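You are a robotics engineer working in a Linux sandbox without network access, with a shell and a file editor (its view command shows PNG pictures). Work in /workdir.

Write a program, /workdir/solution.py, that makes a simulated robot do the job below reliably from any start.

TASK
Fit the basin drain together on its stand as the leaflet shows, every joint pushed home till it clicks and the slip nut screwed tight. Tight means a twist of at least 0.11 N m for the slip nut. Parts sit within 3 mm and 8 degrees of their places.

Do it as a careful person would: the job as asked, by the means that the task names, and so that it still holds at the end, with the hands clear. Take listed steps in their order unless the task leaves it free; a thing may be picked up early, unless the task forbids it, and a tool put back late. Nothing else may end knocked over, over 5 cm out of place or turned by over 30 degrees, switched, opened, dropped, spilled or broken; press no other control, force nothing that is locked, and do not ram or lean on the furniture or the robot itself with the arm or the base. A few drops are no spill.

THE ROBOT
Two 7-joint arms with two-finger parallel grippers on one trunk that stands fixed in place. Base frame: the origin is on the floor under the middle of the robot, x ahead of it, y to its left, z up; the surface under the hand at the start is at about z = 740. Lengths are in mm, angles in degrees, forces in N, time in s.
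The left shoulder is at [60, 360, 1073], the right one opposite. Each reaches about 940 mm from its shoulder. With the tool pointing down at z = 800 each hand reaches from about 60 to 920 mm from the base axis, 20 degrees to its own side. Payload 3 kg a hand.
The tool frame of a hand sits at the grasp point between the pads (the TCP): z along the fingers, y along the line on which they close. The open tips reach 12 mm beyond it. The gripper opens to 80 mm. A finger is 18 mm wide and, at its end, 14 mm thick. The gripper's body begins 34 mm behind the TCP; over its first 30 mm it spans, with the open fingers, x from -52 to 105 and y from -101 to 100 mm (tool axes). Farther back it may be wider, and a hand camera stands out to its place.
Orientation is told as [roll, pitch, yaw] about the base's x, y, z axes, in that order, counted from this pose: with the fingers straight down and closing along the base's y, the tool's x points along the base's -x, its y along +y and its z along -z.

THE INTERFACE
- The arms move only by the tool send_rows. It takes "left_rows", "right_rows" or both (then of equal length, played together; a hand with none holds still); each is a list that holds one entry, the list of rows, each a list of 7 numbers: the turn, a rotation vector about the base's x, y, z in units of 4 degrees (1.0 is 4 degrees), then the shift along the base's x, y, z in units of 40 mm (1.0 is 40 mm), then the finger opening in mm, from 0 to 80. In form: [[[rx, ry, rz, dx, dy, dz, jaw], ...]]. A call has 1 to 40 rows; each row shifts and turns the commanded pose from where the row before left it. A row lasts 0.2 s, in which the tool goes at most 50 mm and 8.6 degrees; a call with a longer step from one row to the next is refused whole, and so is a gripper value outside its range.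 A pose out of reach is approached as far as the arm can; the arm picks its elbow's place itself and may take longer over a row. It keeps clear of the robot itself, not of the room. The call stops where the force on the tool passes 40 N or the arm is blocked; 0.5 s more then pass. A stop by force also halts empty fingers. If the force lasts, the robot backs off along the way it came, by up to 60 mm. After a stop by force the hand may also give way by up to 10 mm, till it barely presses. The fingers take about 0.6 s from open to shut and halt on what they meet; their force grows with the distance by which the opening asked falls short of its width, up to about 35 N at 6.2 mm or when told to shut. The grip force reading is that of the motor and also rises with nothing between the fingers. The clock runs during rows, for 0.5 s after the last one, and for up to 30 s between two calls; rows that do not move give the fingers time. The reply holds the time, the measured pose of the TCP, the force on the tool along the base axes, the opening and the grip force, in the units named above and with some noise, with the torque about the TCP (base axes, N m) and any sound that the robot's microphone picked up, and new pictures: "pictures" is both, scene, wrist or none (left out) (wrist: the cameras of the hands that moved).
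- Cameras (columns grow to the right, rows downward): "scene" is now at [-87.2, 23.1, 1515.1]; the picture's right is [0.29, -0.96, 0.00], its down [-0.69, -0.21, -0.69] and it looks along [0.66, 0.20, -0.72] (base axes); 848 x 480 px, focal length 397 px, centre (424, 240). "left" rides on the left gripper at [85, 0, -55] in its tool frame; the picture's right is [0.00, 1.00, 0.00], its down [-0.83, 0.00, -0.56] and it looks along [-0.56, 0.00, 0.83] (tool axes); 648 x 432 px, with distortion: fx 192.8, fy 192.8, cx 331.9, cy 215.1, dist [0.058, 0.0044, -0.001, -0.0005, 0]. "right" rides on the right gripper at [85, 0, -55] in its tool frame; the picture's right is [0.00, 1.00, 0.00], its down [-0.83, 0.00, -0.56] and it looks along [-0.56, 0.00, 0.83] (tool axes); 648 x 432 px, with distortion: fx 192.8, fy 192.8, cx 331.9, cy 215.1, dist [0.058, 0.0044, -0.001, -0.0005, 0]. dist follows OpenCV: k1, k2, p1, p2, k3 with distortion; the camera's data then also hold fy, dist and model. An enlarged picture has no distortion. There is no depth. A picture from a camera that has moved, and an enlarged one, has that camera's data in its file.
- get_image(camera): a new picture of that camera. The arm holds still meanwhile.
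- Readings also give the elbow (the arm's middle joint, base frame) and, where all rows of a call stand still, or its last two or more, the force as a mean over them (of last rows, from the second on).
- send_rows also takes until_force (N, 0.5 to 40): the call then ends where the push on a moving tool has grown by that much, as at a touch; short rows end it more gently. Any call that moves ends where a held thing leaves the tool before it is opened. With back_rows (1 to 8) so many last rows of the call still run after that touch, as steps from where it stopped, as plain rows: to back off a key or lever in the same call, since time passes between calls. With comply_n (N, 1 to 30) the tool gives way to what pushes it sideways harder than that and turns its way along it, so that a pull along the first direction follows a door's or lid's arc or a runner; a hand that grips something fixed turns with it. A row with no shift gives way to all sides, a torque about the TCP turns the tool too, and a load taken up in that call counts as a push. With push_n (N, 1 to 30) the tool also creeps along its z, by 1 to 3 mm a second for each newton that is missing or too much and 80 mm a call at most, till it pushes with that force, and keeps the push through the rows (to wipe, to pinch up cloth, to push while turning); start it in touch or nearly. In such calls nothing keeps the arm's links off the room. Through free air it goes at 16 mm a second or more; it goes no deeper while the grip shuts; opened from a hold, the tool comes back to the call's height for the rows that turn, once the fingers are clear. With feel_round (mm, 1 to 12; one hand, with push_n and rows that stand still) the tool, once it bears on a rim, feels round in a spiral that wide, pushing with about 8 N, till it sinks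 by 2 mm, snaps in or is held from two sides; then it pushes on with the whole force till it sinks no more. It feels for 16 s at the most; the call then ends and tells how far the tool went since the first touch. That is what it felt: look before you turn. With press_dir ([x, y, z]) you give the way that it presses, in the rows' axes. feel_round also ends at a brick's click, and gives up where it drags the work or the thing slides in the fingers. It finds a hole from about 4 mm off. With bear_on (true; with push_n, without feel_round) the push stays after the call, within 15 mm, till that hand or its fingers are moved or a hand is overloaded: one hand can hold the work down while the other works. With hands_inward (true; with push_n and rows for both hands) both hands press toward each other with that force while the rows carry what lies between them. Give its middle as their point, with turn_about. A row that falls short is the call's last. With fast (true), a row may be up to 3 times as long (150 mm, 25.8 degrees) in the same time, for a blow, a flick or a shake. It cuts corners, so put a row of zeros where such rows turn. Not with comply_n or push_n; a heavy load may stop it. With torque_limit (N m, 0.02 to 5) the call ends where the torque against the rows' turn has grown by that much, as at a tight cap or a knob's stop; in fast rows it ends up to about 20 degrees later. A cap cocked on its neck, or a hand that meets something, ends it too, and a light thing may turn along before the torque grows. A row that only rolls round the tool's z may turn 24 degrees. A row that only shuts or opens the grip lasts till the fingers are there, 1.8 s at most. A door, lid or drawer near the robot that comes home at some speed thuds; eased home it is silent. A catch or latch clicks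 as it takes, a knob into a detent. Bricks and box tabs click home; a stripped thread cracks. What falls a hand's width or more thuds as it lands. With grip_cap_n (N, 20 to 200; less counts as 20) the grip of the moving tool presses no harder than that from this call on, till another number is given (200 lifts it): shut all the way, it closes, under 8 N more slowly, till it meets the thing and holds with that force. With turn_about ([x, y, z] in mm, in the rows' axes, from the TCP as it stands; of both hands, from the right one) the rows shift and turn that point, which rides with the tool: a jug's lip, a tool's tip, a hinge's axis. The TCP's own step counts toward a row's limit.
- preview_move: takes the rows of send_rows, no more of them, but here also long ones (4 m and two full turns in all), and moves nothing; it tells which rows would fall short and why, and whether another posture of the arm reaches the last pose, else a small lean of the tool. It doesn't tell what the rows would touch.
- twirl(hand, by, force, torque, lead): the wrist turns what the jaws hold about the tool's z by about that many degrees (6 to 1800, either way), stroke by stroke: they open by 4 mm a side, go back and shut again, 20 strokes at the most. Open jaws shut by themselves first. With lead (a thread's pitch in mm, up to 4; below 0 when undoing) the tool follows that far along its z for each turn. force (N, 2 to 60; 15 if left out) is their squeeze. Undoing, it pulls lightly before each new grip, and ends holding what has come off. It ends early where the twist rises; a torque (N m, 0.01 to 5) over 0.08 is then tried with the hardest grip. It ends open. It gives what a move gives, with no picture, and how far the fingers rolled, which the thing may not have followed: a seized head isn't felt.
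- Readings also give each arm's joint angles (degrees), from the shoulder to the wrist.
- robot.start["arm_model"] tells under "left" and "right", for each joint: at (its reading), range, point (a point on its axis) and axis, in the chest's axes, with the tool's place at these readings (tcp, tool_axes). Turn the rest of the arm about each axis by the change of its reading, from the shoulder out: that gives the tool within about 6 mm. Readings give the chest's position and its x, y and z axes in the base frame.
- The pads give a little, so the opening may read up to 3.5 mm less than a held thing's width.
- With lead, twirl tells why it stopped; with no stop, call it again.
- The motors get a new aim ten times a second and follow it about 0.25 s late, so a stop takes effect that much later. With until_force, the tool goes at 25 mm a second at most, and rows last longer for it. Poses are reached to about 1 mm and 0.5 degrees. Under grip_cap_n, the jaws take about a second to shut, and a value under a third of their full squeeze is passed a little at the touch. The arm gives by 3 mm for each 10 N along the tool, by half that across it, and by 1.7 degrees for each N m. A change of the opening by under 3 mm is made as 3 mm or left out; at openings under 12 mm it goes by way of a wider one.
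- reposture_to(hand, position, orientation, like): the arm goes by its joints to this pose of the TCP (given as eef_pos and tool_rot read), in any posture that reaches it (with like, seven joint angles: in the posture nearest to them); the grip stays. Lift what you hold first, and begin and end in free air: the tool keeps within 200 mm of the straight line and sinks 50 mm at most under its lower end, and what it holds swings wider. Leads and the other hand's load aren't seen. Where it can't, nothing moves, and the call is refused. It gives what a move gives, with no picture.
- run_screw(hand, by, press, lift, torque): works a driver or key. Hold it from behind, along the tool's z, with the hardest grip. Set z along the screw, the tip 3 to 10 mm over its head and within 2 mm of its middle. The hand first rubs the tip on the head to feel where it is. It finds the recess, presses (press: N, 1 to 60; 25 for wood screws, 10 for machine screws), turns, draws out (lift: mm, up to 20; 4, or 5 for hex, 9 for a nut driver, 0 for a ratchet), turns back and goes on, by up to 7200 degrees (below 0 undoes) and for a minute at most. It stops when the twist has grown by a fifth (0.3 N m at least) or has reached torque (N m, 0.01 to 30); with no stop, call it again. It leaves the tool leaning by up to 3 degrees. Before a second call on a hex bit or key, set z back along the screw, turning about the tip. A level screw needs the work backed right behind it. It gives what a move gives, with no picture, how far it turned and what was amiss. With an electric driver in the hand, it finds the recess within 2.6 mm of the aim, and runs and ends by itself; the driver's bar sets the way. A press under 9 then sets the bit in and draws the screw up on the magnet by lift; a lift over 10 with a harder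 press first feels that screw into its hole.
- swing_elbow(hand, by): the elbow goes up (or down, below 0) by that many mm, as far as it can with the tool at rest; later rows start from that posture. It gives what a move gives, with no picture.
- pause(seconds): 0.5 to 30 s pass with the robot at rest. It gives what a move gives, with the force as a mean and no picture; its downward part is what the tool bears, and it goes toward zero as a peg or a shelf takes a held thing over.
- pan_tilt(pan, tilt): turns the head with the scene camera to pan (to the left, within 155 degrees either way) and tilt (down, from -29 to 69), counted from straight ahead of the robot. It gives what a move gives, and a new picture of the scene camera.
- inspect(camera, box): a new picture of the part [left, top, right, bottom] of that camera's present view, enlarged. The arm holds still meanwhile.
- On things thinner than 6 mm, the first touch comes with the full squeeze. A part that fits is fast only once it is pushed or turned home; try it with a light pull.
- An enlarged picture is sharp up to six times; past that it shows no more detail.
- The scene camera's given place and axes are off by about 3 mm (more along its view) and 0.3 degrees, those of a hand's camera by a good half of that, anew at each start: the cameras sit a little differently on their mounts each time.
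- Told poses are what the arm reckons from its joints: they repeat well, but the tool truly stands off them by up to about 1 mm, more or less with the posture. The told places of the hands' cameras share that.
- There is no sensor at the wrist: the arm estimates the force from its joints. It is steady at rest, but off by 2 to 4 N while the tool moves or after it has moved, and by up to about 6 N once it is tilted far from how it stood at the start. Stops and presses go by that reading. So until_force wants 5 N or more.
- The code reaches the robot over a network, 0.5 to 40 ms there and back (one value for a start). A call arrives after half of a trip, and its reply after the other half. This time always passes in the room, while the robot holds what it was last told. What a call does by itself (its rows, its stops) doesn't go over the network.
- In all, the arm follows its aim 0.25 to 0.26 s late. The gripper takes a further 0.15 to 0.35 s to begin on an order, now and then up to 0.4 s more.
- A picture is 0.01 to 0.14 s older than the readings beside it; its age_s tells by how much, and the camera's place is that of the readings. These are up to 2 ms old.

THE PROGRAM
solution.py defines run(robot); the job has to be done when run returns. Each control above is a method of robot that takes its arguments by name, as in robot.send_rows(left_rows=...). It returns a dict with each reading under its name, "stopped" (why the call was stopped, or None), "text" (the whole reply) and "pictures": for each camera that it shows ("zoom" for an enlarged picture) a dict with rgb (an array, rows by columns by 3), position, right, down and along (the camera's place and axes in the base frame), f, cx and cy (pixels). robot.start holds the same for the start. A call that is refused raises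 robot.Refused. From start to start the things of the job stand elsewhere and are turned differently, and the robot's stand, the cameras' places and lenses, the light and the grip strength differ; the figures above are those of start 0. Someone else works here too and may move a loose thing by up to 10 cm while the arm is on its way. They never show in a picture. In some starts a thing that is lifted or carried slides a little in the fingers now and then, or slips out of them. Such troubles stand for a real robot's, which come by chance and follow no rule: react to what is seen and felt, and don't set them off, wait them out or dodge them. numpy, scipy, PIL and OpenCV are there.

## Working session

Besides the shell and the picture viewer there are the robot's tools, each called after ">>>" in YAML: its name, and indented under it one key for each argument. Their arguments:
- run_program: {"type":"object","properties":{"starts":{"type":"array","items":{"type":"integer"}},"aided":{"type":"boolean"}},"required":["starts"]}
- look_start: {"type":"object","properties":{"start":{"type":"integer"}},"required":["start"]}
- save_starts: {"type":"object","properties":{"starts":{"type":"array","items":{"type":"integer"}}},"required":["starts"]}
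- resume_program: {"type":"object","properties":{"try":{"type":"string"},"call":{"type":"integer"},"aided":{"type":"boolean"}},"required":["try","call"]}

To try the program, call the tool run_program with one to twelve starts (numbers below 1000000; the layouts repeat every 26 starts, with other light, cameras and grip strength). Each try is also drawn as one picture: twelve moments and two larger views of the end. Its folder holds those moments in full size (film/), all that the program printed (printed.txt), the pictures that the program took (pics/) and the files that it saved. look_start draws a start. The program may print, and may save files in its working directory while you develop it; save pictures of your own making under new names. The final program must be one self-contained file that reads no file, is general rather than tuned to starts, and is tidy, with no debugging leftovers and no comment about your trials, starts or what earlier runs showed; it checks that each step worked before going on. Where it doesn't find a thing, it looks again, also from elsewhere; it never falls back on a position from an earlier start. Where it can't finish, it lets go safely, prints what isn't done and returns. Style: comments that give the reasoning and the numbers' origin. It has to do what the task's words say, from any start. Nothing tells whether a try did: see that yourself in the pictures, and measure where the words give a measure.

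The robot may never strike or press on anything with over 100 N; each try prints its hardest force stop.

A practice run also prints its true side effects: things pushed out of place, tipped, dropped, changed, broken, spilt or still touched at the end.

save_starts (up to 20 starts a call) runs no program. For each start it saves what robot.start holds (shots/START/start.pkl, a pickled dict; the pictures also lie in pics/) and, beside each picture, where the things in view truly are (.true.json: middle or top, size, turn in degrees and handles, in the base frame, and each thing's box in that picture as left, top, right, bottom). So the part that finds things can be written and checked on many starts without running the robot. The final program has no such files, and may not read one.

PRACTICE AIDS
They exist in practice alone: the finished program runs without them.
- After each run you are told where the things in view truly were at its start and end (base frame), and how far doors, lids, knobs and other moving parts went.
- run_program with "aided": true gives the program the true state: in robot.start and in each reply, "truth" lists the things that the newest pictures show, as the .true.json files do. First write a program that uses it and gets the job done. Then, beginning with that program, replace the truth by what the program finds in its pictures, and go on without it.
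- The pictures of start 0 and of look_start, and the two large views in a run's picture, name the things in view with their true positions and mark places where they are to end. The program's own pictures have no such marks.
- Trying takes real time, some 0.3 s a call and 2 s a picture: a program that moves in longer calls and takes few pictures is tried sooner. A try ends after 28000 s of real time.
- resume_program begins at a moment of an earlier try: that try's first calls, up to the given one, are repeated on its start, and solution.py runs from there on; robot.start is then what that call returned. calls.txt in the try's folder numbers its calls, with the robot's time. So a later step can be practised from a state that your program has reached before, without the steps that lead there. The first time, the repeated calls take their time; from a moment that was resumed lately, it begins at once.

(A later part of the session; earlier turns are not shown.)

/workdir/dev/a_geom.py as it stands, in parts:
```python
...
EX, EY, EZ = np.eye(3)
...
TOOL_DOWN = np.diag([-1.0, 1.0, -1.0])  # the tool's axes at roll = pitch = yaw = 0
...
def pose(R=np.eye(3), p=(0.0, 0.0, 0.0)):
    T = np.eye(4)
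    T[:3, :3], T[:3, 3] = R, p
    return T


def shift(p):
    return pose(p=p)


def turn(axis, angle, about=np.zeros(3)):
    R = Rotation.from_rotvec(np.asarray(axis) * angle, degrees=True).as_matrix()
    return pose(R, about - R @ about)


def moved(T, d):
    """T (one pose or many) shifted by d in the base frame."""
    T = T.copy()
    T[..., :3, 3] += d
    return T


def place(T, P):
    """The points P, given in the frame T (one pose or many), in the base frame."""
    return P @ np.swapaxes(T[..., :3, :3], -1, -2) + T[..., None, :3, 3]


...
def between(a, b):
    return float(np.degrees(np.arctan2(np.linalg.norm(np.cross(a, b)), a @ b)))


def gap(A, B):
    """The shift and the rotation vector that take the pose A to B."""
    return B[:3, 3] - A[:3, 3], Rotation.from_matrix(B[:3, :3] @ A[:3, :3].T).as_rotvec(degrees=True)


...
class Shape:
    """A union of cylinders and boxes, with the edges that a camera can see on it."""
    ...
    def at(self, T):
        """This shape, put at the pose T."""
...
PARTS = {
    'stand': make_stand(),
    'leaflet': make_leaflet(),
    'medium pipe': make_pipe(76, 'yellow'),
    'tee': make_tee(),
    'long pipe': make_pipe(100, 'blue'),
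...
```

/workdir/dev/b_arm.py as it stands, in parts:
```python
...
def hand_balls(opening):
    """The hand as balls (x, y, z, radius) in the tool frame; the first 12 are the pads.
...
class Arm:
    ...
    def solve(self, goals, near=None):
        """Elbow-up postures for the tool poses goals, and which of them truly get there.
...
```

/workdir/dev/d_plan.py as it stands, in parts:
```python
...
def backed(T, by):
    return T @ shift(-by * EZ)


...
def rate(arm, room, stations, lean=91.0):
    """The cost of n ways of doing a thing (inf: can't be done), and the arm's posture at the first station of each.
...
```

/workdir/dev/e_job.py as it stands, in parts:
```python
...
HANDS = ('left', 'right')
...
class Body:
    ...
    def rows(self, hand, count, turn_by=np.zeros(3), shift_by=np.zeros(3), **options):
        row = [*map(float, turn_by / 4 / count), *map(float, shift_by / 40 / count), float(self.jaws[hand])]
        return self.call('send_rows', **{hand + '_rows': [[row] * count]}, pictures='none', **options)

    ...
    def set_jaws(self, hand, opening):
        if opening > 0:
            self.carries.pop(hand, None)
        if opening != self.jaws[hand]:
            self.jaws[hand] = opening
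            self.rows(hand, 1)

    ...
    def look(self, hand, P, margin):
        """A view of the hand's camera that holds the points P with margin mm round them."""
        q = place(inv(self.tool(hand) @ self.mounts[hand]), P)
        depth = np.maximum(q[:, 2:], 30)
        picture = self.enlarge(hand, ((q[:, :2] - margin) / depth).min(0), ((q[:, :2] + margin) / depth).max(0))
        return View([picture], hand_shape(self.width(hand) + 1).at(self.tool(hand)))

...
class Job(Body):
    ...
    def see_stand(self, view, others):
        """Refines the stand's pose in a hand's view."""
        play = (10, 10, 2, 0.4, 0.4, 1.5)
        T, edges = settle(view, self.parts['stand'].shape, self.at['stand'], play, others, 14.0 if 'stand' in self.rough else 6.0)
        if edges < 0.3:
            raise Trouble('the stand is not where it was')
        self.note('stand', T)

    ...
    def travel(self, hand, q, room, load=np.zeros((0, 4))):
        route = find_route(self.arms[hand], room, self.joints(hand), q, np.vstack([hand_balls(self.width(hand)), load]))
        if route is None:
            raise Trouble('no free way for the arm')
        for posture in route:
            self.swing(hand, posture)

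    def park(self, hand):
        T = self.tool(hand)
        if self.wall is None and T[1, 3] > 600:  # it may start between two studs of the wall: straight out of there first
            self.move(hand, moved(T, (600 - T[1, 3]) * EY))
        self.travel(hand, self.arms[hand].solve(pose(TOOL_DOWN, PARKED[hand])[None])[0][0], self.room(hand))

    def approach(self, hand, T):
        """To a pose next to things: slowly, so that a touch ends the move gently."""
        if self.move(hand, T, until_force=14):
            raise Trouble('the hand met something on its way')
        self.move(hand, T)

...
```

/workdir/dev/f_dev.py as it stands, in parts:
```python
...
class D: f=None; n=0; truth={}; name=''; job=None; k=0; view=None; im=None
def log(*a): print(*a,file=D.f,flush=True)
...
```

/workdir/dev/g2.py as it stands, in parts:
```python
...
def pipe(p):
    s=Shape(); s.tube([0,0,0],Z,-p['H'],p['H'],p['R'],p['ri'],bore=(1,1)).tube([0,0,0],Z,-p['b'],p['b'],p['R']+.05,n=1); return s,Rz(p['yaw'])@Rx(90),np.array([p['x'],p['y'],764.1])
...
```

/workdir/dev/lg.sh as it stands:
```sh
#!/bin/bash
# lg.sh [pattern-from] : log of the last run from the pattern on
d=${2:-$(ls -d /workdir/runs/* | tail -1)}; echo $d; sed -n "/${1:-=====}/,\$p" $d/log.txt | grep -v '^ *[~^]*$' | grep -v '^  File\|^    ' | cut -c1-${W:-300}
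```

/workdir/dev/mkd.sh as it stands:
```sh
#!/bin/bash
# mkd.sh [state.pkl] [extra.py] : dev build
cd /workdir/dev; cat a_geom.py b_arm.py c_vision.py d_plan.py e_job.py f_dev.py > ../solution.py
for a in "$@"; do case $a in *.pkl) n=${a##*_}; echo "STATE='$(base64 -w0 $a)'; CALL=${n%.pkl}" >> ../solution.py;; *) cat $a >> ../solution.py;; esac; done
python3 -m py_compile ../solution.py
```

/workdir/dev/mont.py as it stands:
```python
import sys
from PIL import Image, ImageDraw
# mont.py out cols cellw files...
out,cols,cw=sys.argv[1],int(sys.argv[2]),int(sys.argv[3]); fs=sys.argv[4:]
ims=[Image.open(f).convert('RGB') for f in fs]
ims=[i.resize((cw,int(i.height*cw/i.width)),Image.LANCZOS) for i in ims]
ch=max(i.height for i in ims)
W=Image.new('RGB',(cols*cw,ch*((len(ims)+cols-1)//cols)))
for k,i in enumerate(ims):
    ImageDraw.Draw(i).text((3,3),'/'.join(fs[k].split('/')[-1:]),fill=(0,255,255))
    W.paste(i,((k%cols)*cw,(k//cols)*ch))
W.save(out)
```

```bash
cd /workdir; dev/lg.sh '===== slip' | grep -v ' repo '
```

```text
/workdir/runs/018_start18
===== slip nut call 204 cpu 3
plan slip nut ('left', 'cost 0.2', 'hold', array([-0., -0., 18.]), 'z', array([ 0.,  0., -1.]), 'q', array([ -0.,  20.,   0., 130.,   0.,  30.,  15.]), None) 0.2s
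  210 send l t322  [ 449.9  480.1 1170.2] [ 0.1 -0.1 -0.1] F [ 1.4  0.  -0.6] w73.7  
search slip nut m0.85 [594.3 363.2 748.3] err[-1.7 -0.8  0.3] 0.2s
  213 send l t325  [594.5 363.1 828.6] [ 0.   0.1 15.2] F [-0.8 -1.   2.1] w73.7  
  214 send l t328 {'until_force': 14} [594.7 363.1 757.7] [-0.1 -0.1 14.8] F [ 0.3 -2.9  2. ] w73.7  slip [596, 364, 748] y-86.0 t0 | stan [732, 184, 763] y-91.0 t0
  215 send l t329  [593.8 363.2 759.2] [-0.1 -0.2 14.8] F [ 0.4 -2.8  1.2] w73.7  
  216 send l t331  [593.8 363.1 759.2] [-0.1 -0.2 15.3] F [ 0.6 -2.5  1. ] w51.4  
  217 send l t332  [593.5 363.2 799. ] [-0.1 -0.1 15.3] F [ 1.3 -0.9 -1.3] w51.4  
settle slip nut v218 e0.76 moved [-1.  -0.8  1.7] [ 0.1  0.4 -0. ] [593.1 362.5 789.7] err[-2.9 -1.5  1.7] yaw0.1
settle stand v223 e0.67 moved [ 1.7  1.7 -1.7] [-0.   0.1  0.2] [733.5 186.2 763.5] err[1.5 2.2 0.5] yaw-90.0
  224 send l t340  [ 732.3   43.1 1003.8] [  0.3  -0.3 -90.1] F [ 0.6 -0.7  0.5] w51.4  
settle slip nut v225 e0.75 moved [0.7 0.  0.1] [-0.1 -0.2 -0. ] [732.5  43.7 994.7] err[-0.5  2.7  1.7] yaw-105.4
  226 send l t341  [732.5  42.8 988.3] [ -0.1   0.2 -90.1] F [-0.7  0.6  1. ] w51.4  
  227 send l t341  [731.5  42.8 986. ] [ -0.1   0.2 -90.1] F [-0.5  0.   0.8] w51.4  
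  228 send l t346 {'until_force': 6} [732.1  42.9 941.9] [ -0.2  -0.3 -90.1] F [ 0.8 -1.   1.7] w51.4  slip [733, 41, 931] y169.0 t0 | stan [732, 184, 763] y-91.0 t0
  229 send l t348  [732.1  42.8 941.9] [ -0.2  -0.3 -90.1] F [ 0.7 -1.1  1.8] w68.4  
  230 send l t349  [732.   43.4 992.1] [ -0.2  -0.3 -90.1] F [ 0.3  1.4 -0.7] w68.4  
===== short pipe call 230 cpu 5
plan short pipe ('left', 'cost 0.6', 'hold', array([  0. ,   2.1, -18.1]), 'z', array([-0. , -0.7,  0.7]), 'q', array([ 50.,  45.,  -5.,  92., -40.,  70., -43.]), None) 0.1s
search short pipe m0.78 [605.8  76.4 764.5] err[0.8 1.4 0.5] 0.1s
  240 send l t362  [580.3  13.7 815.7] [   0.    45.  -112.3] F [ 0.1  0.7 -0.1] w68.4  
  241 send l t365 {'until_force': 14} [599.2  59.9 766.9] [   0.    45.1 -112.3] F [ 0.  -0.4 -0.5] w68.4  shor [605, 75, 764] y157.0 t90 | stan [732, 184, 763] y-91.0 t0
  242 send l t366  [599.   59.7 767. ] [   0.    45.1 -112.3] F [ 0.  -0.4 -0.4] w68.4  
  243 send l t368  [599.   59.7 766.4] [   0.    45.  -112.3] F [ 0.8  0.1 -0.1] w47.8  
  244 send l t369  [598.7  59.6 805.8] [   0.    45.  -112.3] F [0.5 0.5 0.5] w47.8  
settle short pipe v245 e0.78 moved [-0.8 -1.1  2.4] [ 0.1 -0.  -0. ] [604.7  75.2 806.2] err[-0.3  1.2  2.2] yaw157.8
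settle stand v250 e0.66 moved [-0.5  0.8 -1.8] [-0.2  0.4 -0.3] [732.7 187.1 762.1] err[ 0.7  3.1 -0.9] yaw-90.3
  251 send l t376  [ 733.6  288.1 1004.3] [  -0.3  -44.6 -104.7] F [ 0.9 -0.3 -0.1] w47.8  
settle short pipe v252 e0.76 moved [0.1 1.3 0.9] [-0.4  0.2  0.1] [733.5 290.  988.5] err[ 0.5  3.  -0.5] yaw165.1
  253 send l t377  [734.4 285.4 988.5] [  -0.3  -44.6 -104.7] F [0.5 0.2 1.3] w47.8  
  254 send l t378  [733.5 286.5 986.5] [   0.2  -44.  -105.1] F [-0.4  0.3  0.8] w47.8  
  255 send l t381 {'until_force': 6} [733.7 287.1 964.7] [  -0.2  -44.4 -104.8] F [-0.3  0.3  1.5] w47.8 ['stopped in row 14 (left hand): FORCE'] shor [733, 286, 950] y75.0 t179 | stan [732, 184, 763] y-91.0 t0
  256 send l t383 {'push_n': 18} [733.9 287.3 964.3] [   0.1  -44.5 -105.1] F [-5.   1.5 16.5] w47.8  shor [733, 286, 949] y75.0 t179 | stan [732, 184, 763] y-91.0 t0
  257 send l t385 {'push_n': 30} [733.6 287.9 963.4] [   0.   -44.6 -105. ] F [-9.2  1.5 29.8] w47.8 ['heard: snap'] shor [733, 286, 948] y75.0 t180 | stan [732, 184, 763] y-91.0 t0
  258 send l t388 {'push_n': 1} [733.5 287.9 963.4] [   0.1  -44.6 -104.9] F [-0.8  2.4  1.3] w47.8  shor [733, 286, 948] y75.0 t180 | stan [732, 184, 763] y-91.0 t0
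  259 send l t389  [733.5 286.7 963.4] [   0.1  -44.6 -104.9] F [-0.3 -0.6  0.8] w61.7  
  260 send l t390  [742.1 320.9 998.3] [   0.1  -44.6 -104.9] F [ 1.2  0.1 -0.5] w61.7  
===== cap call 260 cpu 7
plan cap ('left', 'cost 0.7', 'hold', array([ 0., -0., 18.]), 'z', array([-0.,  0., -1.]), 'q', array([-21.,  29.,  -5., 115.,   5.,  37.,  91.]), None) 0.1s
  266 send l t397  [ 449.9  480.1 1170.1] [ 0.  -0.1 -0.1] F [ 1.8 -0.6  0.5] w74.6  
search cap m0.89 [597.3 624.1 749.6] err[ 1.3 -1.9 -0.4] 0.2s
  271 send l t403  [597.  624.4 828.1] [ -0.2   0.  120.8] F [ 1.6 -0.3 -0.8] w74.6  
  272 send l t406 {'until_force': 14} [597.6 623.8 757.2] [ -0.2   0.  120.8] F [0.6 0.1 1.7] w74.6  cap [596, 626, 750] y-115.0 t0 | stan [732, 184, 763] y-91.0 t0
  273 send l t407  [597.1 624.  757.2] [  0.2  -0.2 120.4] F [ 0.8 -0.5  1.1] w74.6  
  274 send l t409  [597.1 624.1 758.1] [  0.2  -0.2 120.5] F [ 1.6 -0.7  1.4] w54.0  
  275 send l t410  [597.1 623.8 798.5] [  0.2  -0.2 120.4] F [ 1.3 -1.  -1. ] w54.0  
settle cap v276 e0.77 moved [-0.3  1.1  0.3] [ 3.3  1.9 -0. ] [597.4 624.3 790.2] err[ 1.4 -1.7  0.2] yaw0.7
settle stand v279 e0.73 moved [ 2.1 -4.1  1.9] [-0.5 -0.1 -0.1] [734.7 183.2 764.8] err[ 2.7 -0.8  1.8] yaw-90.4
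  280 send l t420  [ 735.5  285.5 1018.2] [  0.2   3.8 179.3] F [-0.1  1.2  1.6] w54.0  
settle cap v281 e0.85 moved [ 0.7 -0.   0.7] [-0.2  0.3  0. ] [ 736.6  286.  1010.6] err[ 1.6 -0.   0.6] yaw59.6
  282 send l t421  [ 734.4  285.5 1003.7] [  0.2   3.8 179.3] F [0.4 0.7 1.9] w54.0  
  283 send l t422  [ 734.4  285.3 1000.1] [  0.2   3.7 179.3] F [ 0.4 -0.1  1.7] w54.0  
  284 send l t425 {'until_force': 6} [734.3 285.8 981.2] [  0.2   3.7 179.3] F [0.8 0.3 1.8] w54.0 ['stopped in row 12 (left hand): FORCE'] cap [733, 286, 973] y-56.0 t2 | stan [732, 184, 763] y-91.0 t0
  285 send l t427 {'push_n': 18} [734.3 285.8 979.1] [  0.1   4.  179.2] F [-4.3  1.3 17.6] w54.0 ['heard: snap'] cap [733, 286, 971] y-56.0 t0 | stan [732, 184, 763] y-91.0 t0
  286 send l t429 {'push_n': 1} [734.3 285.8 979.1] [ -0.1   3.8 179.1] F [0.7 0.4 0.9] w54.0  cap [733, 286, 971] y-56.0 t0 | stan [732, 184, 763] y-91.0 t0
  287 send l t430  [734.3 285.8 979.1] [ -0.1   3.8 179.6] F [1.1 0.7 0.9] w69.1  
  288 send l t432  [ 730.7  285.7 1028.5] [ -0.1   3.8 179.7] F [ 2.  -0.7 -0.7] w69.1  
cpu 9
```

```bash
cd /workdir; ls runs | tail -3; ls runs/018_start18
python3 dev/mont.py /tmp/m.png 3 500 runs/018_start18/v218.jpg runs/018_start18/v223.jpg runs/018_start18/v225.jpg runs/018_start18/v250.jpg runs/018_start18/v276.jpg runs/018_start18/v281.jpg
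```

```text
016_start18
017_start18
018_start18
calls.txt
film
film.png
log.txt
pics
printed.txt
solution.py
state_177.pkl
state_204.pkl
state_230.pkl
state_260.pkl
v187.jpg
v193.jpg
v197.jpg
v199.jpg
v212.jpg
v218.jpg
v223.jpg
v225.jpg
v239.jpg
v245.jpg
v250.jpg
v252.jpg
v270.jpg
v276.jpg
v279.jpg
v281.jpg
```

View /tmp/m.png

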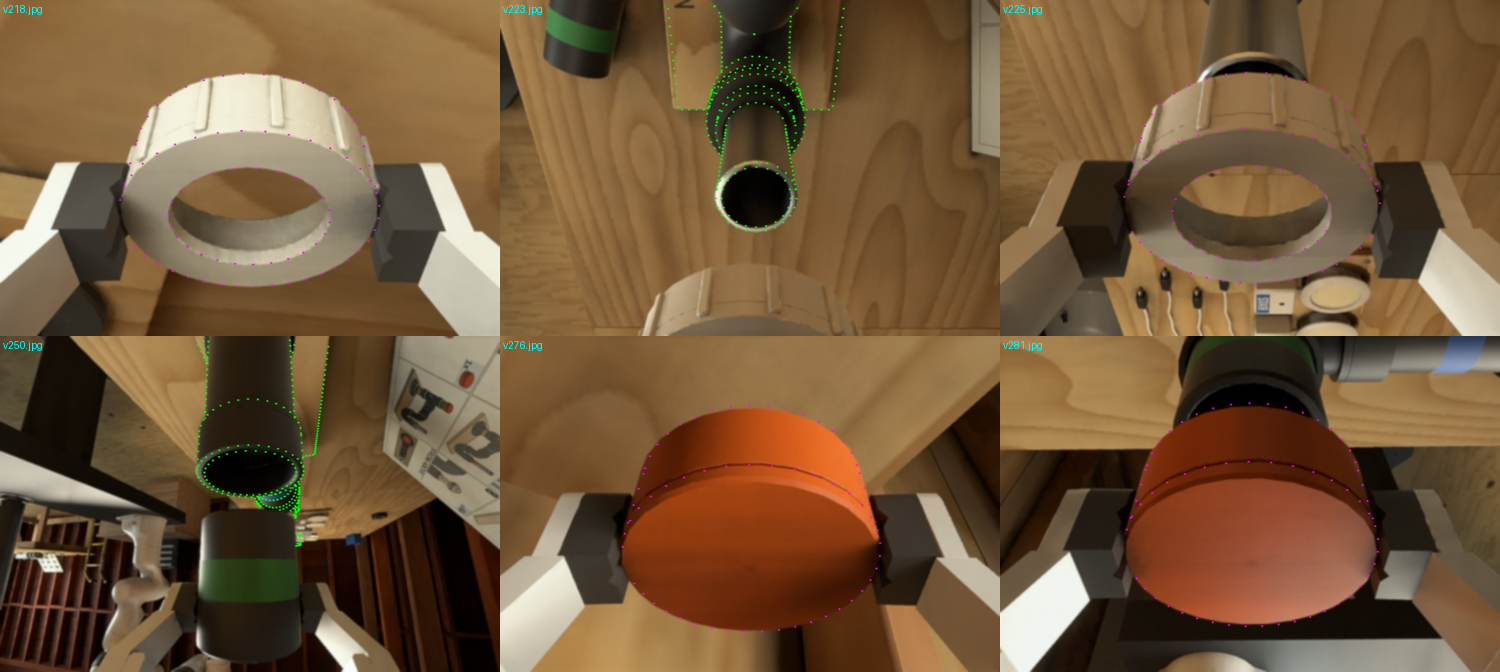

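```bash
cd /workdir/dev; cat > x.py <<'E'
def _run(robot):
    j=Job(robot); D.name='slip nut'
    for h in HANDS: j.park(h)
    nut=j.at['stand']@shift([243,0,150]); c=nut[:3,3]
    best=None
    az=np.arange(360,-360,-7.5)
    for h in HANDS:
      for tilt in (-75,-60,52,60,70,80):
        g=shift([0,0,11])@pose(TOOL_DOWN)@turn(EY,-tilt)@shift([0,0,-6])
        tools=np.array([shift(c)@turn(EZ,a)@g for a in az[:48]])
        room=j.room(h)
        wide=hand_balls(66)
        cs,Q=rate(j.arms[h],room,[(tools,wide),(moved(tools,-6*EZ),wide)],100)
        log(h,tilt,''.join('.' if np.isinf(x) else str(min(9,int(x*2))) for x in cs), tools[0][:3,0].round(1))
E
./mkd.sh ../runs/018_start18/state_230.pkl x.py
```

```text
(no output)
```

>>> resume_program:
  try: "018_start18"
  call: 230
  aided: true

```text
start 18: the program ran to its end; ended at 353 s after 2 calls; force stops 0; side effects: none; picture: runs/019_start18/film.png
truly, at the start (base frame, mm): drain stand middle [729.0, 179.0, 763.0], turned -90.0 degrees; chrome tailpiece middle [814.0, 537.0, 795.0], turned -96.0 degrees; medium drain pipe middle [698.0, 525.0, 764.0], turned -33.0 degrees; sanitary tee middle [746.0, 418.0, 795.0], turned 18.0 degrees; long drain pipe middle [614.0, 259.0, 764.0], turned -156.0 degrees; drain trap middle [694.0, -130.0, 769.0], turned 174.0 degrees; trap adapter middle [568.0, 481.0, 763.0], turned 135.0 degrees; slip nut middle [596.0, 364.0, 748.0], turned -86.0 degrees; short drain pipe middle [605.0, 75.0, 764.0], turned 157.0 degrees; test cap middle [596.0, 626.0, 750.0], turned -115.0 degrees; leaflet middle [966.0, 198.0, 873.0], turned -73.0 degrees
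truly, at the end (base frame, mm): drain stand middle [732.0, 184.0, 763.0], turned -91.0 degrees; chrome tailpiece middle [733.0, 42.0, 910.0], turned 55.0 degrees; medium drain pipe middle [733.0, 286.0, 807.0], turned -91.0 degrees; sanitary tee middle [733.0, 269.0, 882.0], turned -90.0 degrees; long drain pipe middle [733.0, 192.0, 889.0], turned -180.0 degrees; drain trap middle [733.0, 87.0, 839.0], turned 9.0 degrees; trap adapter middle [733.0, 42.0, 872.0], turned 167.0 degrees; slip nut middle [733.0, 42.0, 898.0], turned 171.0 degrees; short drain pipe middle [605.0, 75.0, 764.0], turned 157.0 degrees; test cap middle [596.0, 626.0, 750.0], turned -115.0 degrees
```

```bash
cd /workdir; dev/lg.sh . | grep -v ' repo '
```

```text
/workdir/runs/019_start18
left -75 ...............2222222236....................... [-0.3  0.   1. ]
left -60 ................................................ [-0.5  0.   0.9]
left 52 ................................................ [-0.6  0.  -0.8]
left 60 ................................................ [-0.5  0.  -0.9]
left 70 6......................................556666666 [-0.3  0.  -0.9]
left 80 7......................................55566778. [-0.2  0.  -1. ]
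right -75 .........22222227......63....................... [-0.3  0.   1. ]
right -60 ................................................ [-0.5  0.   0.9]
right 52 ................................................ [-0.6  0.  -0.8]
right 60 ................................................ [-0.5  0.  -0.9]
right 70 6................................323333375.....5 [-0.3  0.  -0.9]
right 80 .................................212222226.....6 [-0.2  0.  -1. ]
cpu 1
```

```bash
cd /workdir/dev; cat > x.py <<'E'
def _run(robot):
    j=Job(robot); D.name='slip nut'
    for h in HANDS: j.park(h)
    h='left'; c=(j.at['stand']@shift([243,0,150]))[:3,3]
    g=shift([0,0,10])@pose(TOOL_DOWN)@turn(EY,75)@shift([0,0,-6])
    def tool(a): return shift(c)@turn(EZ,a)@g
    a0=360-7.5*15; arc=60
    j.set_jaws(h,68)
    q=j.arms[h].solve(tool(a0)[None])[0]; q=j.arms[h].solve(backed(tool(a0),70)[None],q[0])[0][0]
    j.travel(h,q,j.room(h))
    v=j.look(h,place(shift(c),PARTS['slip nut'].skin),50)
    j.see_stand(v,Shape())
    c=(j.at['stand']@shift([243,0,150]))[:3,3]
    j.approach(h,tool(a0))
    for k in range(12):
        j.set_jaws(h,0); log('   M',j.now[h+'_moment'])
        T=j.tool(h); about=T[:3,:3]@[0,0,6]
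        r=j.rows(h,12,turn_by=-arc*EZ,turn_about=about.tolist(),torque_limit=0.2)
        log('   M',j.now[h+'_moment'])
        j.set_jaws(h,64)
        done=between(T[:3,1],j.tool(h)[:3,1])
        about=j.tool(h)[:3,:3]@[0,0,6]
        j.rows(h,10,turn_by=done*EZ,turn_about=about.tolist())
    j.look(h,place(shift(c),PARTS['slip nut'].skin),30)
E
./mkd.sh ../runs/018_start18/state_230.pkl x.py
```

```text
(no output)
```

>>> resume_program:
  try: "018_start18"
  call: 230
  aided: true

```text
start 18: the program ran to its end; ended at 462 s after 57 calls; force stops 0; side effects: none; picture: runs/020_start18/film.png
truly, at the start (base frame, mm): drain stand middle [729.0, 179.0, 763.0], turned -90.0 degrees; chrome tailpiece middle [814.0, 537.0, 795.0], turned -96.0 degrees; medium drain pipe middle [698.0, 525.0, 764.0], turned -33.0 degrees; sanitary tee middle [746.0, 418.0, 795.0], turned 18.0 degrees; long drain pipe middle [614.0, 259.0, 764.0], turned -156.0 degrees; drain trap middle [694.0, -130.0, 769.0], turned 174.0 degrees; trap adapter middle [568.0, 481.0, 763.0], turned 135.0 degrees; slip nut middle [596.0, 364.0, 748.0], turned -86.0 degrees; short drain pipe middle [605.0, 75.0, 764.0], turned 157.0 degrees; test cap middle [596.0, 626.0, 750.0], turned -115.0 degrees; leaflet middle [966.0, 198.0, 873.0], turned -73.0 degrees
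truly, at the end (base frame, mm): drain stand middle [731.0, 183.0, 763.0], turned -91.0 degrees; chrome tailpiece middle [730.0, 41.0, 910.0], turned 55.0 degrees; medium drain pipe middle [733.0, 285.0, 807.0], turned -91.0 degrees; sanitary tee middle [733.0, 269.0, 882.0], turned -91.0 degrees; long drain pipe middle [732.0, 191.0, 889.0], turned 179.0 degrees; drain trap middle [731.0, 86.0, 839.0], turned 8.0 degrees; trap adapter middle [730.0, 41.0, 872.0], turned 166.0 degrees; slip nut middle [730.0, 41.0, 894.0], turned -36.0 degrees; short drain pipe middle [605.0, 75.0, 764.0], turned 157.0 degrees; test cap middle [596.0, 626.0, 750.0], turned -115.0 degrees; leaflet middle [966.0, 198.0, 873.0], turned -73.0 degrees
```

```bash
cd /workdir; dev/lg.sh . | grep -v ' repo '
```

```text
/workdir/runs/020_start18
settle stand v236 e0.56 moved [-0.4 -3.8  2.6] [-0.4  0.4 -0.3] [732.9 182.6 766.9] err[ 0.9 -1.4  3.9] yaw-90.3
  237 send l t363 {'until_force': 14} [731.   36.4 904.5] [   0.6   75.1 -112. ] F [ 0.1 -0.3 -1.4] w68.4  slip [733, 42, 898] y171.0 t0 | stan [732, 184, 763] y-91.0 t0
  238 send l t364  [730.1  36.7 904.6] [  -1.3   74.9 -113.8] F [ 0.2 -0.2 -0.7] w68.4  
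  239 send l t365  [730.4  36.5 904.5] [  -1.2   74.9 -113.7] F [ 0.4 -0.2 -0.7] w50.9  
   M [0.11, 0.15, 0.2]
  240 send l t368 {'torque_limit': 0.2} [725.9  41.4 904.1] [  -1.7   74.8 -174. ] F [-0.4  0.5 -0.1] w50.9  slip [732, 42, 898] y111.0 t0 | stan [732, 184, 763] y-91.0 t0
   M [0.11, -0.09, 0.3]
  241 send l t369  [725.9  41.4 904.1] [  -1.7   74.7 -174. ] F [-0.9  1.9 -0.1] w63.8  
  242 send l t372  [730.1  36.9 904.4] [  -0.9   75.1 -113.6] F [-0.3  0.8  0.1] w63.8  
  243 send l t374  [730.   37.  904.2] [  -1.    75.1 -113.7] F [-0.6  1.   0. ] w50.9  
   M [-0.01, 0.17, 0.19]
  244 send l t376 {'torque_limit': 0.2} [727.2  39.6 903.9] [  -0.9   75.1 -155.8] F [0.4 1.3 0.6] w50.9 ['stopped in row 9 (left hand): the torque grew by the amount asked'] slip [732, 42, 897] y70.0 t0 | stan [732, 184, 763] y-91.0 t0
   M [-0.12, 0.06, 0.36]
  245 send l t377  [727.1  39.6 903.9] [  -0.9   75.1 -155.8] F [0.  1.3 0.7] w63.8  
  246 send l t380  [729.5  37.1 903.9] [  -0.6   75.  -113.4] F [-0.5  0.2  0.4] w63.8  
  247 send l t382  [729.8  36.9 903.9] [  -0.5   75.1 -113.2] F [ 0.5 -0.4  0.9] w52.3  
   M [-0.02, 0.21, 0.24]
  248 send l t385 {'torque_limit': 0.2} [726.2  41.1 903.8] [  -1.8   74.9 -174.2] F [-0.7  1.4 -0.1] w52.3  slip [732, 42, 897] y10.0 t0 | stan [731, 183, 763] y-91.0 t0
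   M [0.0, -0.12, 0.28]
  249 send l t386  [726.2  41.2 903.7] [  -0.1   75.1 -172.5] F [-1.6  1.3 -0.2] w64.3  
  250 send l t388  [729.8  36.9 903.7] [  -1.7   75.1 -114.5] F [1.  0.9 1.4] w64.3  
  251 send l t390  [729.6  37.2 904.1] [  -1.5   75.2 -114.2] F [1.3 1.  1.5] w52.3  
   M [-0.12, 0.22, 0.39]
  252 send l t394 {'torque_limit': 0.2} [726.3  40.8 903.8] [  -2.1   75.  -174.8] F [ 0.1  1.  -0.2] w52.1 ['stopped in row 12 (left hand): the torque grew by the amount asked'] slip [731, 41, 897] y-49.0 t0 | stan [731, 183, 763] y-91.0 t0
   M [0.02, 0.07, 0.38]
  253 send l t395  [726.2  40.8 903.8] [  -2.1   75.  -174.8] F [ 1.1  1.5 -0.2] w64.1  
  254 send l t398  [729.3  36.1 903. ] [  -2.    75.  -114.8] F [0.4 1.8 0.9] w64.1  
  255 send l t400  [728.9  36.1 903.2] [  -2.    75.1 -114.8] F [0.  1.7 1. ] w52.1  
   M [0.0, 0.31, 0.25]
  256 send l t403 {'torque_limit': 0.2} [725.6  40.4 902.9] [  -2.6   74.9 -175.3] F [ 0.3  2.7 -0.8] w52.1  slip [731, 41, 896] y-108.0 t1 | stan [731, 183, 763] y-91.0 t0
   M [0.09, -0.08, 0.27]
  257 send l t404  [725.5  40.5 903.8] [  -2.5   74.9 -175.3] F [-0.3  1.5 -1.8] w64.1  
  258 send l t406  [729.1  35.6 903.5] [  -2.1   74.8 -114.7] F [-0.8  1.6  0. ] w64.1  
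  259 send l t408  [729.3  35.6 903.6] [  -2.2   74.8 -114.8] F [-0.6  1.2  0.5] w52.1  
   M [-0.05, 0.24, 0.15]
  260 send l t410 {'torque_limit': 0.2} [726.6  37.4 903.5] [  -3.   75. -146.] F [ 2.4 -0.4  0.8] w52.1 ['stopped in row 7 (left hand): the torque grew by the amount asked'] slip [731, 41, 896] y-139.0 t0 | stan [731, 183, 763] y-91.0 t0
   M [0.09, 0.12, 0.45]
  261 send l t411  [726.8  37.4 903.4] [  -3.3   75.  -146.2] F [1.  0.4 0.5] w64.1  
  262 send l t414  [728.2  35.2 903.5] [  -3.6   75.1 -116.4] F [-1.1 -0.3  0.3] w64.1  
  263 send l t415  [728.8  35.2 903.2] [  -3.8   75.1 -116.6] F [-1.1  0.5  0.6] w52.1  
   M [-0.01, 0.28, 0.13]
  264 send l t419 {'torque_limit': 0.2} [725.1  40.4 902.9] [  -3.7   74.9 -176.5] F [ 0.3  0.4 -0.7] w52.1  slip [731, 41, 896] y162.0 t1 | stan [731, 183, 763] y-91.0 t0
   M [0.06, -0.06, 0.35]
  265 send l t420  [725.1  40.4 903. ] [  -3.7   74.9 -176.5] F [-0.6  1.1 -0.4] w64.1  
  266 send l t423  [728.7  36.  903.3] [  -4.3   75.1 -116.9] F [ 0.5  1.3 -0.5] w64.1  
  267 send l t424  [728.7  35.6 903.6] [  -4.4   75.2 -117. ] F [ 0.9  0.9 -0.5] w52.1  
   M [0.04, 0.27, 0.17]
  268 send l t428 {'torque_limit': 0.2} [724.8  40.2 903.3] [  -3.7   74.8 -176.4] F [0.5 1.  1. ] w51.8 ['stopped in row 12 (left hand): the torque grew by the amount asked'] slip [731, 41, 895] y103.0 t0 | stan [731, 183, 763] y-91.0 t0
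   M [0.07, 0.03, 0.34]
  269 send l t429  [724.8  40.2 903.4] [  -3.7   74.8 -176.4] F [-0.7  1.4  1.1] w63.8  
  270 send l t431  [727.4  35.2 903. ] [  -4.3   74.7 -116.8] F [0.9 0.6 0.1] w63.8  
  271 send l t433  [728.1  35.6 903.5] [  -4.5   74.8 -117. ] F [0.9 1.5 0. ] w51.8  
   M [0.11, 0.21, 0.15]
  272 send l t435 {'torque_limit': 0.2} [725.3  37.3 903.4] [  -4.9   74.8 -148.9] F [1.  1.2 0.9] w51.8 ['stopped in row 7 (left hand): the torque grew by the amount asked'] slip [730, 41, 895] y72.0 t0 | stan [731, 182, 763] y-91.0 t0
   M [-0.09, 0.18, 0.41]
  273 send l t436  [725.4  37.2 903.4] [  -5.    74.8 -148.9] F [0.9 1.5 0.8] w63.8  
  274 send l t439  [728.2  35.5 903.2] [  -4.6   74.8 -117. ] F [ 0.4  1.2 -0.2] w63.8  
  275 send l t440  [728.1  35.6 903.1] [  -4.8   74.8 -117.2] F [ 0.4  1.3 -0.2] w52.1  
   M [0.05, 0.23, 0.23]
  276 send l t443 {'torque_limit': 0.2} [725.6  37.5 903.2] [  -6.    74.8 -151.1] F [-0.4 -0.2  0.3] w52.1 ['stopped in row 7 (left hand): the torque grew by the amount asked'] slip [730, 41, 895] y40.0 t0 | stan [731, 182, 763] y-91.0 t0
   M [0.16, 0.01, 0.32]
  277 send l t444  [725.6  37.3 903.2] [  -6.    74.8 -150.6] F [-1.   0.5  0.3] w64.1  
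  278 send l t446  [727.6  35.3 903. ] [  -6.1   74.6 -118.8] F [-0.3  0.3  0.6] w64.1  
  279 send l t448  [727.8  35.3 902.9] [  -6.4   74.6 -119.1] F [0.3 0.  0.4] w52.3  
   M [-0.02, 0.36, 0.29]
  280 send l t451 {'torque_limit': 0.2} [724.4  40.1 902.6] [  -6.3   74.7 -178.8] F [-0.7  1.5  1.8] w52.3  slip [730, 41, 895] y-19.0 t1 | stan [731, 182, 763] y-91.0 t0
   M [0.01, 0.12, 0.28]
  281 send l t452  [724.4  40.2 902.6] [  -6.3   74.7 -178.7] F [-1.1  2.4  1.5] w64.3  
  282 send l t455  [728.1  35.8 903.1] [  -5.9   74.8 -118.7] F [0.3 1.5 1.6] w64.3  
  283 send l t457  [728.   36.  903.1] [  -6.    74.9 -118.8] F [0.3 1.6 1.3] w51.8  
   M [-0.22, 0.23, 0.11]
  284 send l t458 {'torque_limit': 0.2} [726.   36.9 902.7] [  -6.4   74.9 -140.1] F [ 1.   2.4 -0.8] w51.8 ['stopped in row 5 (left hand): the torque grew by the amount asked'] slip [730, 41, 894] y-36.0 t0 | stan [731, 183, 763] y-91.0 t0
   M [0.17, 0.08, 0.43]
  285 send l t459  [726.1  36.8 902.7] [  -6.5   74.9 -140.2] F [ 0.9  1.5 -0.9] w63.8  
  286 send l t462  [728.1  35.5 902.6] [  -6.    74.8 -119.1] F [-0.7 -0.3 -0.3] w63.8  
cpu 1
```

```bash
cd /workdir/dev; cat > x.py <<'E'
def _run(robot):
    j=Job(robot); D.name='slip nut'; h='left'; j.jaws[h]=64
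    c=np.array([728.3,40.6,890.])
    def tool(a,dz): return shift(c-dz*EZ)@turn(EZ,a)@shift([0,0,10])@pose(TOOL_DOWN)@turn(EY,75)@shift([0,0,-6])
    a0=360-7.5*15; arc=60; turned=0
    for k in range(14):
        T=tool(a0,2+turned/150)
        d,w=gap(j.tool(h)@shift(6*EZ),T@shift(6*EZ)); j.rows(h,8,w,d,turn_about=(j.tool(h)[:3,2]*6).tolist())
        j.set_jaws(h,0); m0=j.now[h+'_moment']
        T=j.tool(h); about=T[:3,:3]@[0,0,6]
        r=j.rows(h,12,turn_by=-arc*EZ,turn_about=about.tolist(),torque_limit=0.4)
        done=between(T[:3,1],j.tool(h)[:3,1]); turned+=done
        log('   M',m0,j.now[h+'_moment'],'done %.0f'%done,D.truth['slip nut']['foot_top_z'])
        j.set_jaws(h,64)
    j.look(h,place(shift(c),PARTS['slip nut'].skin),30)
E
./mkd.sh ../runs/018_start18/state_230.pkl x.py
```

```text
(no output)
```

>>> resume_program:
  try: "020_start18"
  call: 286
  aided: true

```text
start 18: the program ran to its end; ended at 567 s after 57 calls; force stops 0; side effects: none; picture: runs/021_start18/film.png
truly, at the start (base frame, mm): drain stand middle [729.0, 179.0, 763.0], turned -90.0 degrees; chrome tailpiece middle [814.0, 537.0, 795.0], turned -96.0 degrees; medium drain pipe middle [698.0, 525.0, 764.0], turned -33.0 degrees; sanitary tee middle [746.0, 418.0, 795.0], turned 18.0 degrees; long drain pipe middle [614.0, 259.0, 764.0], turned -156.0 degrees; drain trap middle [694.0, -130.0, 769.0], turned 174.0 degrees; trap adapter middle [568.0, 481.0, 763.0], turned 135.0 degrees; slip nut middle [596.0, 364.0, 748.0], turned -86.0 degrees; short drain pipe middle [605.0, 75.0, 764.0], turned 157.0 degrees; test cap middle [596.0, 626.0, 750.0], turned -115.0 degrees; leaflet middle [966.0, 198.0, 873.0], turned -73.0 degrees
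truly, at the end (base frame, mm): drain stand middle [734.0, 178.0, 763.0], turned -95.0 degrees; chrome tailpiece middle [725.0, 36.0, 910.0], turned 50.0 degrees; medium drain pipe middle [743.0, 280.0, 807.0], turned -95.0 degrees; sanitary tee middle [742.0, 263.0, 882.0], turned -94.0 degrees; long drain pipe middle [736.0, 186.0, 889.0], turned 176.0 degrees; drain trap middle [729.0, 81.0, 839.0], turned 5.0 degrees; trap adapter middle [726.0, 36.0, 872.0], turned 163.0 degrees; slip nut middle [726.0, 36.0, 891.0], turned 168.0 degrees; short drain pipe middle [605.0, 75.0, 764.0], turned 157.0 degrees; test cap middle [596.0, 626.0, 750.0], turned -115.0 degrees; leaflet middle [966.0, 198.0, 873.0], turned -73.0 degrees
```

```bash
cd /workdir; dev/lg.sh . | grep 'torque\|   M\|heard\|Error'
```

```text
  233 send l t468 {'torque_limit': 0.4} [721.5  39.9 898.9] [  -0.7   75.1 -172.9] F [0.3 2.5 1.3] w50.9  slip [729, 41, 894] y-96.0 t0 | stan [730, 183, 763] y-92.0 t0
   M [0.01, 0.14, 0.22] [0.12, -0.03, 0.44] done 60 [886.0, 902.0]
  237 send l t477 {'torque_limit': 0.4} [722.6  39.2 899.1] [  -0.4   74.9 -173. ] F [-1.   0.9  1. ] w50.9  slip [729, 40, 894] y-157.0 t0 | stan [730, 182, 763] y-91.0 t0
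   M [-0.04, 0.19, 0.42] [0.06, 0.09, 0.36] done 60 [886.0, 902.0]
  241 send l t485 {'torque_limit': 0.4} [722.2  39.8 898.4] [  -0.6   75.  -173. ] F [1.6 0.4 1. ] w50.9  slip [728, 40, 894] y144.0 t0 | stan [729, 182, 763] y-92.0 t0
   M [-0.12, 0.22, 0.31] [-0.08, -0.09, 0.26] done 60 [885.0, 902.0]
  245 send l t496 {'torque_limit': 0.4} [721.9  39.7 898.3] [  -1.8   75.3 -174.4] F [-0.2  2.2  1.1] w50.9 ['stopped in row 12 (left hand): the torque grew by the amount asked'] slip [727, 40, 893] y83.0 t0 | stan [729, 182, 763] y-92.0 t0
   M [-0.1, 0.12, -0.07] [-0.07, 0.03, 0.33] done 60 [885.0, 901.0]
  249 send l t504 {'torque_limit': 0.4} [722.4  40.6 897.8] [  -2.    74.9 -174.2] F [1.2 3.  1.2] w50.9  slip [730, 41, 893] y23.0 t0 | stan [731, 183, 763] y-91.0 t0
   M [-0.04, 0.19, 0.07] [0.25, 0.03, 0.23] done 60 [884.0, 901.0]
  253 send l t513 {'torque_limit': 0.4} [722.2  40.3 897.3] [  -1.4   75.1 -173.6] F [-1.   1.9  2.1] w50.9  slip [730, 41, 892] y-37.0 t1 | stan [731, 183, 763] y-92.0 t0
   M [-0.15, 0.31, 0.33] [0.03, 0.27, 0.43] done 60 [884.0, 901.0]
  257 send l t522 {'torque_limit': 0.4} [722.2  40.3 895.8] [  -2.2   75.1 -174.5] F [1.3 1.1 0.9] w50.9  slip [728, 41, 892] y-97.0 t0 | stan [730, 183, 763] y-92.0 t0
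   M [-0.04, 0.21, 0.31] [-0.13, -0.02, 0.17] done 60 [884.0, 900.0]
  261 send l t530 {'torque_limit': 0.4} [722.   40.1 897.5] [  -1.7   75.  -174.3] F [-1.   3.9  0. ] w50.9  slip [729, 41, 892] y-157.0 t1 | stan [730, 182, 763] y-92.0 t0
   M [0.03, 0.18, 0.19] [-0.05, 0.13, 0.35] done 60 [883.0, 900.0]
  265 send l t537 {'torque_limit': 0.4} [723.2  37.4 895.7] [   0.3   75.2 -145.7] F [1.7 2.2 0.7] w51.1 ['stopped in row 9 (left hand): the torque grew by the amount asked'] slip [727, 40, 892] y172.0 t0 | stan [731, 182, 763] y-93.0 t0
   M [0.07, 0.18, 0.17] [-0.01, 0.13, 0.24] done 34 [883.0, 900.0]
  269 send l t542 {'torque_limit': 0.4} [725.1  35.7 897.1] [   0.7   75.1 -116. ] F [-0.9  2.1  1.5] w51.1 ['stopped in row 3 (left hand): the torque grew by the amount asked'] slip [727, 39, 891] y170.0 t0 | stan [731, 181, 763] y-93.0 t0
   M [0.02, 0.09, 0.12] [-0.18, 0.27, 0.04] done 4 [883.0, 900.0]
  273 send l t548 {'torque_limit': 0.4} [724.4  35.1 896.6] [   0.2   75.  -116.9] F [-3.4  2.   0.8] w50.9 ['stopped in row 3 (left hand): the torque grew by the amount asked'] slip [726, 39, 891] y170.0 t0 | stan [732, 181, 763] y-93.0 t0
   M [0.02, 0.16, 0.1] [-0.14, 0.1, 0.14] done 5 [883.0, 899.0]
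  277 send l t554 {'torque_limit': 0.4} [724.8  36.5 894.8] [   1.1   75.1 -116.7] F [0.1 2.  1. ] w51.1 ['stopped in row 3 (left hand): the torque grew by the amount asked'] slip [726, 38, 891] y169.0 t0 | stan [733, 180, 763] y-94.0 t0
   M [0.01, 0.27, 0.17] [-0.05, 0.27, 0.1] done 5 [883.0, 900.0]
  281 send l t560 {'torque_limit': 0.4} [726.   35.9 896. ] [   0.7   75.1 -116.6] F [-3.7  1.   0.9] w51.1 ['stopped in row 3 (left hand): the torque grew by the amount asked'] slip [727, 37, 891] y169.0 t0 | stan [734, 179, 764] y-94.0 t0
   M [0.02, 0.1, 0.11] [0.04, 0.25, 0.07] done 5 [883.0, 900.0]
  285 send l t565 {'torque_limit': 0.4} [725.8  35.9 895.8] [   1.    75.2 -117.3] F [1.4 1.1 0.7] w51.4 ['stopped in row 3 (left hand): the torque grew by the amount asked'] slip [726, 36, 891] y168.0 t0 | stan [735, 178, 763] y-95.0 t0
   M [-0.14, 0.21, 0.34] [-0.1, 0.28, 0.34] done 6 [883.0, 900.0]
```

```bash
cd /workdir
python3 dev/mont.py /tmp/m.png 3 520 runs/016_start18/v{162,167,169,119,132,134}.jpg
```

```text
(no output)
```

View /tmp/m.png

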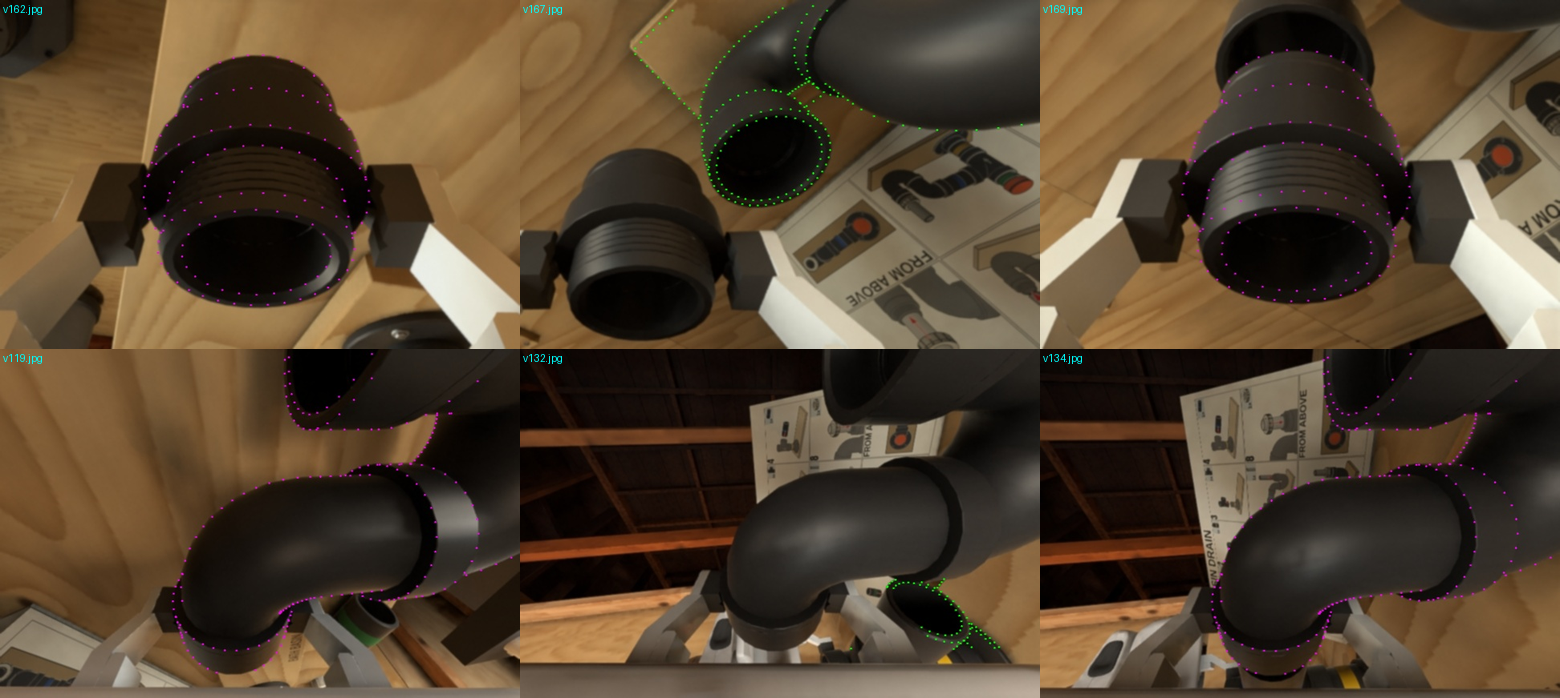

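```bash
cd /workdir; grep -n 'inspect' runs/016_start18/calls.txt | sed -n 1,40p | tr '\n' ';' | cut -c1-900; ls runs/016_start18/pics | tr '\n' ' '; echo; ls runs/018_start18/pics | tr '\n' ' '; cat runs/016_start18/pics/$(ls runs/016_start18/pics | grep zoom.json | tail -1)
```

```text
6:6 7.7 s inspect;7:7 7.7 s inspect;12:12 25.1 s inspect;18:18 33.2 s inspect;23:23 40.2 s inspect;25:25 44.0 s inspect;37:37 61.3 s inspect;38:38 61.3 s inspect;42:42 67.8 s inspect;48:48 76.5 s inspect;52:52 81.6 s inspect;54:54 83.4 s inspect;66:66 103.1 s inspect;67:67 103.1 s inspect;72:72 112.8 s inspect;78:78 121.5 s inspect;83:83 128.7 s inspect;89:89 137.9 s inspect;91:91 140.8 s inspect;107:107 167.6 s inspect;108:108 167.6 s inspect;113:113 178.1 s inspect;119:119 186.7 s inspect;124:124 192.6 s inspect;132:132 204.1 s inspect;134:134 206.8 s inspect;151:151 231.0 s inspect;152:152 231.1 s inspect;156:156 236.0 s inspect;162:162 244.4 s inspect;167:167 252.0 s inspect;169:169 253.9 s inspect;181:181 277.8 s inspect;182:182 277.8 s inspect;187:187 287.1 s inspect;193:193 295.3 s inspect;197:197 302.8 s inspect;199:199 304.5 s inspect;
045_scene.json 045_scene.png 046_zoom.json 046_zoom.png 047_zoom.json 047_zoom.png 052_zoom.json 052_zoom.png 059_zoom.json 059_zoom.png 064_zoom.json 064_zoom.png 066_zoom.json 066_zoom.png 080_scene.json 080_scene.png 081_zoom.json 081_zoom.png 082_zoom.json 082_zoom.png 088_zoom.json 088_zoom.png 095_zoom.json 095_zoom.png 101_zoom.json 101_zoom.png 108_zoom.json 108_zoom.png 111_zoom.json 111_zoom.png 128_scene.json 128_scene.png 129_zoom.json 129_zoom.png 130_zoom.json 130_zoom.png 136_zoom.json 136_zoom.png 143_zoom.json 143_zoom.png 148_zoom.json 148_zoom.png 157_zoom.json 157_zoom.png 159_zoom.json 159_zoom.png 177_scene.json 177_scene.png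 178_zoom.json 178_zoom.png 179_zoom.json 179_zoom.png 183_zoom.json 183_zoom.png 190_zoom.json 190_zoom.png 195_zoom.json 195_zoom.png 197_zoom.json 197_zoom.png 210_scene.json 210_scene.png 211_zoom.json 211_zoom.png 212_zoom.json 212_zoom.png 217_zoom.json 217_zoom.png 224_zoom.json 224_zoom.png 228_zoom.json 228_zoom.png 230_zoom.json 230_zoom.png 
214_scene.json 214_scene.png 215_zoom.json 215_zoom.png 216_zoom.json 216_zoom.png 221_zoom.json 221_zoom.png 228_zoom.json 228_zoom.png 232_zoom.json 232_zoom.png 234_zoom.json 234_zoom.png 243_scene.json 243_scene.png 244_zoom.json 244_zoom.png 245_zoom.json 245_zoom.png 248_zoom.json 248_zoom.png 254_zoom.json 254_zoom.png 260_zoom.json 260_zoom.png 262_zoom.json 262_zoom.png 270_scene.json 270_scene.png 271_zoom.json 271_zoom.png 272_zoom.json 272_zoom.png 276_zoom.json 276_zoom.png 282_zoom.json 282_zoom.png 288_zoom.json 288_zoom.png 290_zoom.json 290_zoom.png 302_scene.json 302_scene.png 303_zoom.json 303_zoom.png 304_zoom.json 304_zoom.png 309_zoom.json 309_zoom.png 315_zoom.json 315_zoom.png 319_zoom.json 319_zoom.png 321_zoom.json 321_zoom.png {"position": [647.7, 63.4, 1071.5], "right": [0.2554, 0.9668, 0.0069], "down": [0.7986, -0.215, 0.5622], "along": [0.545, -0.1381, -0.827], "f": 417.4, "cx": 328.9, "cy": 112.1, "age_s": 0.024}
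```

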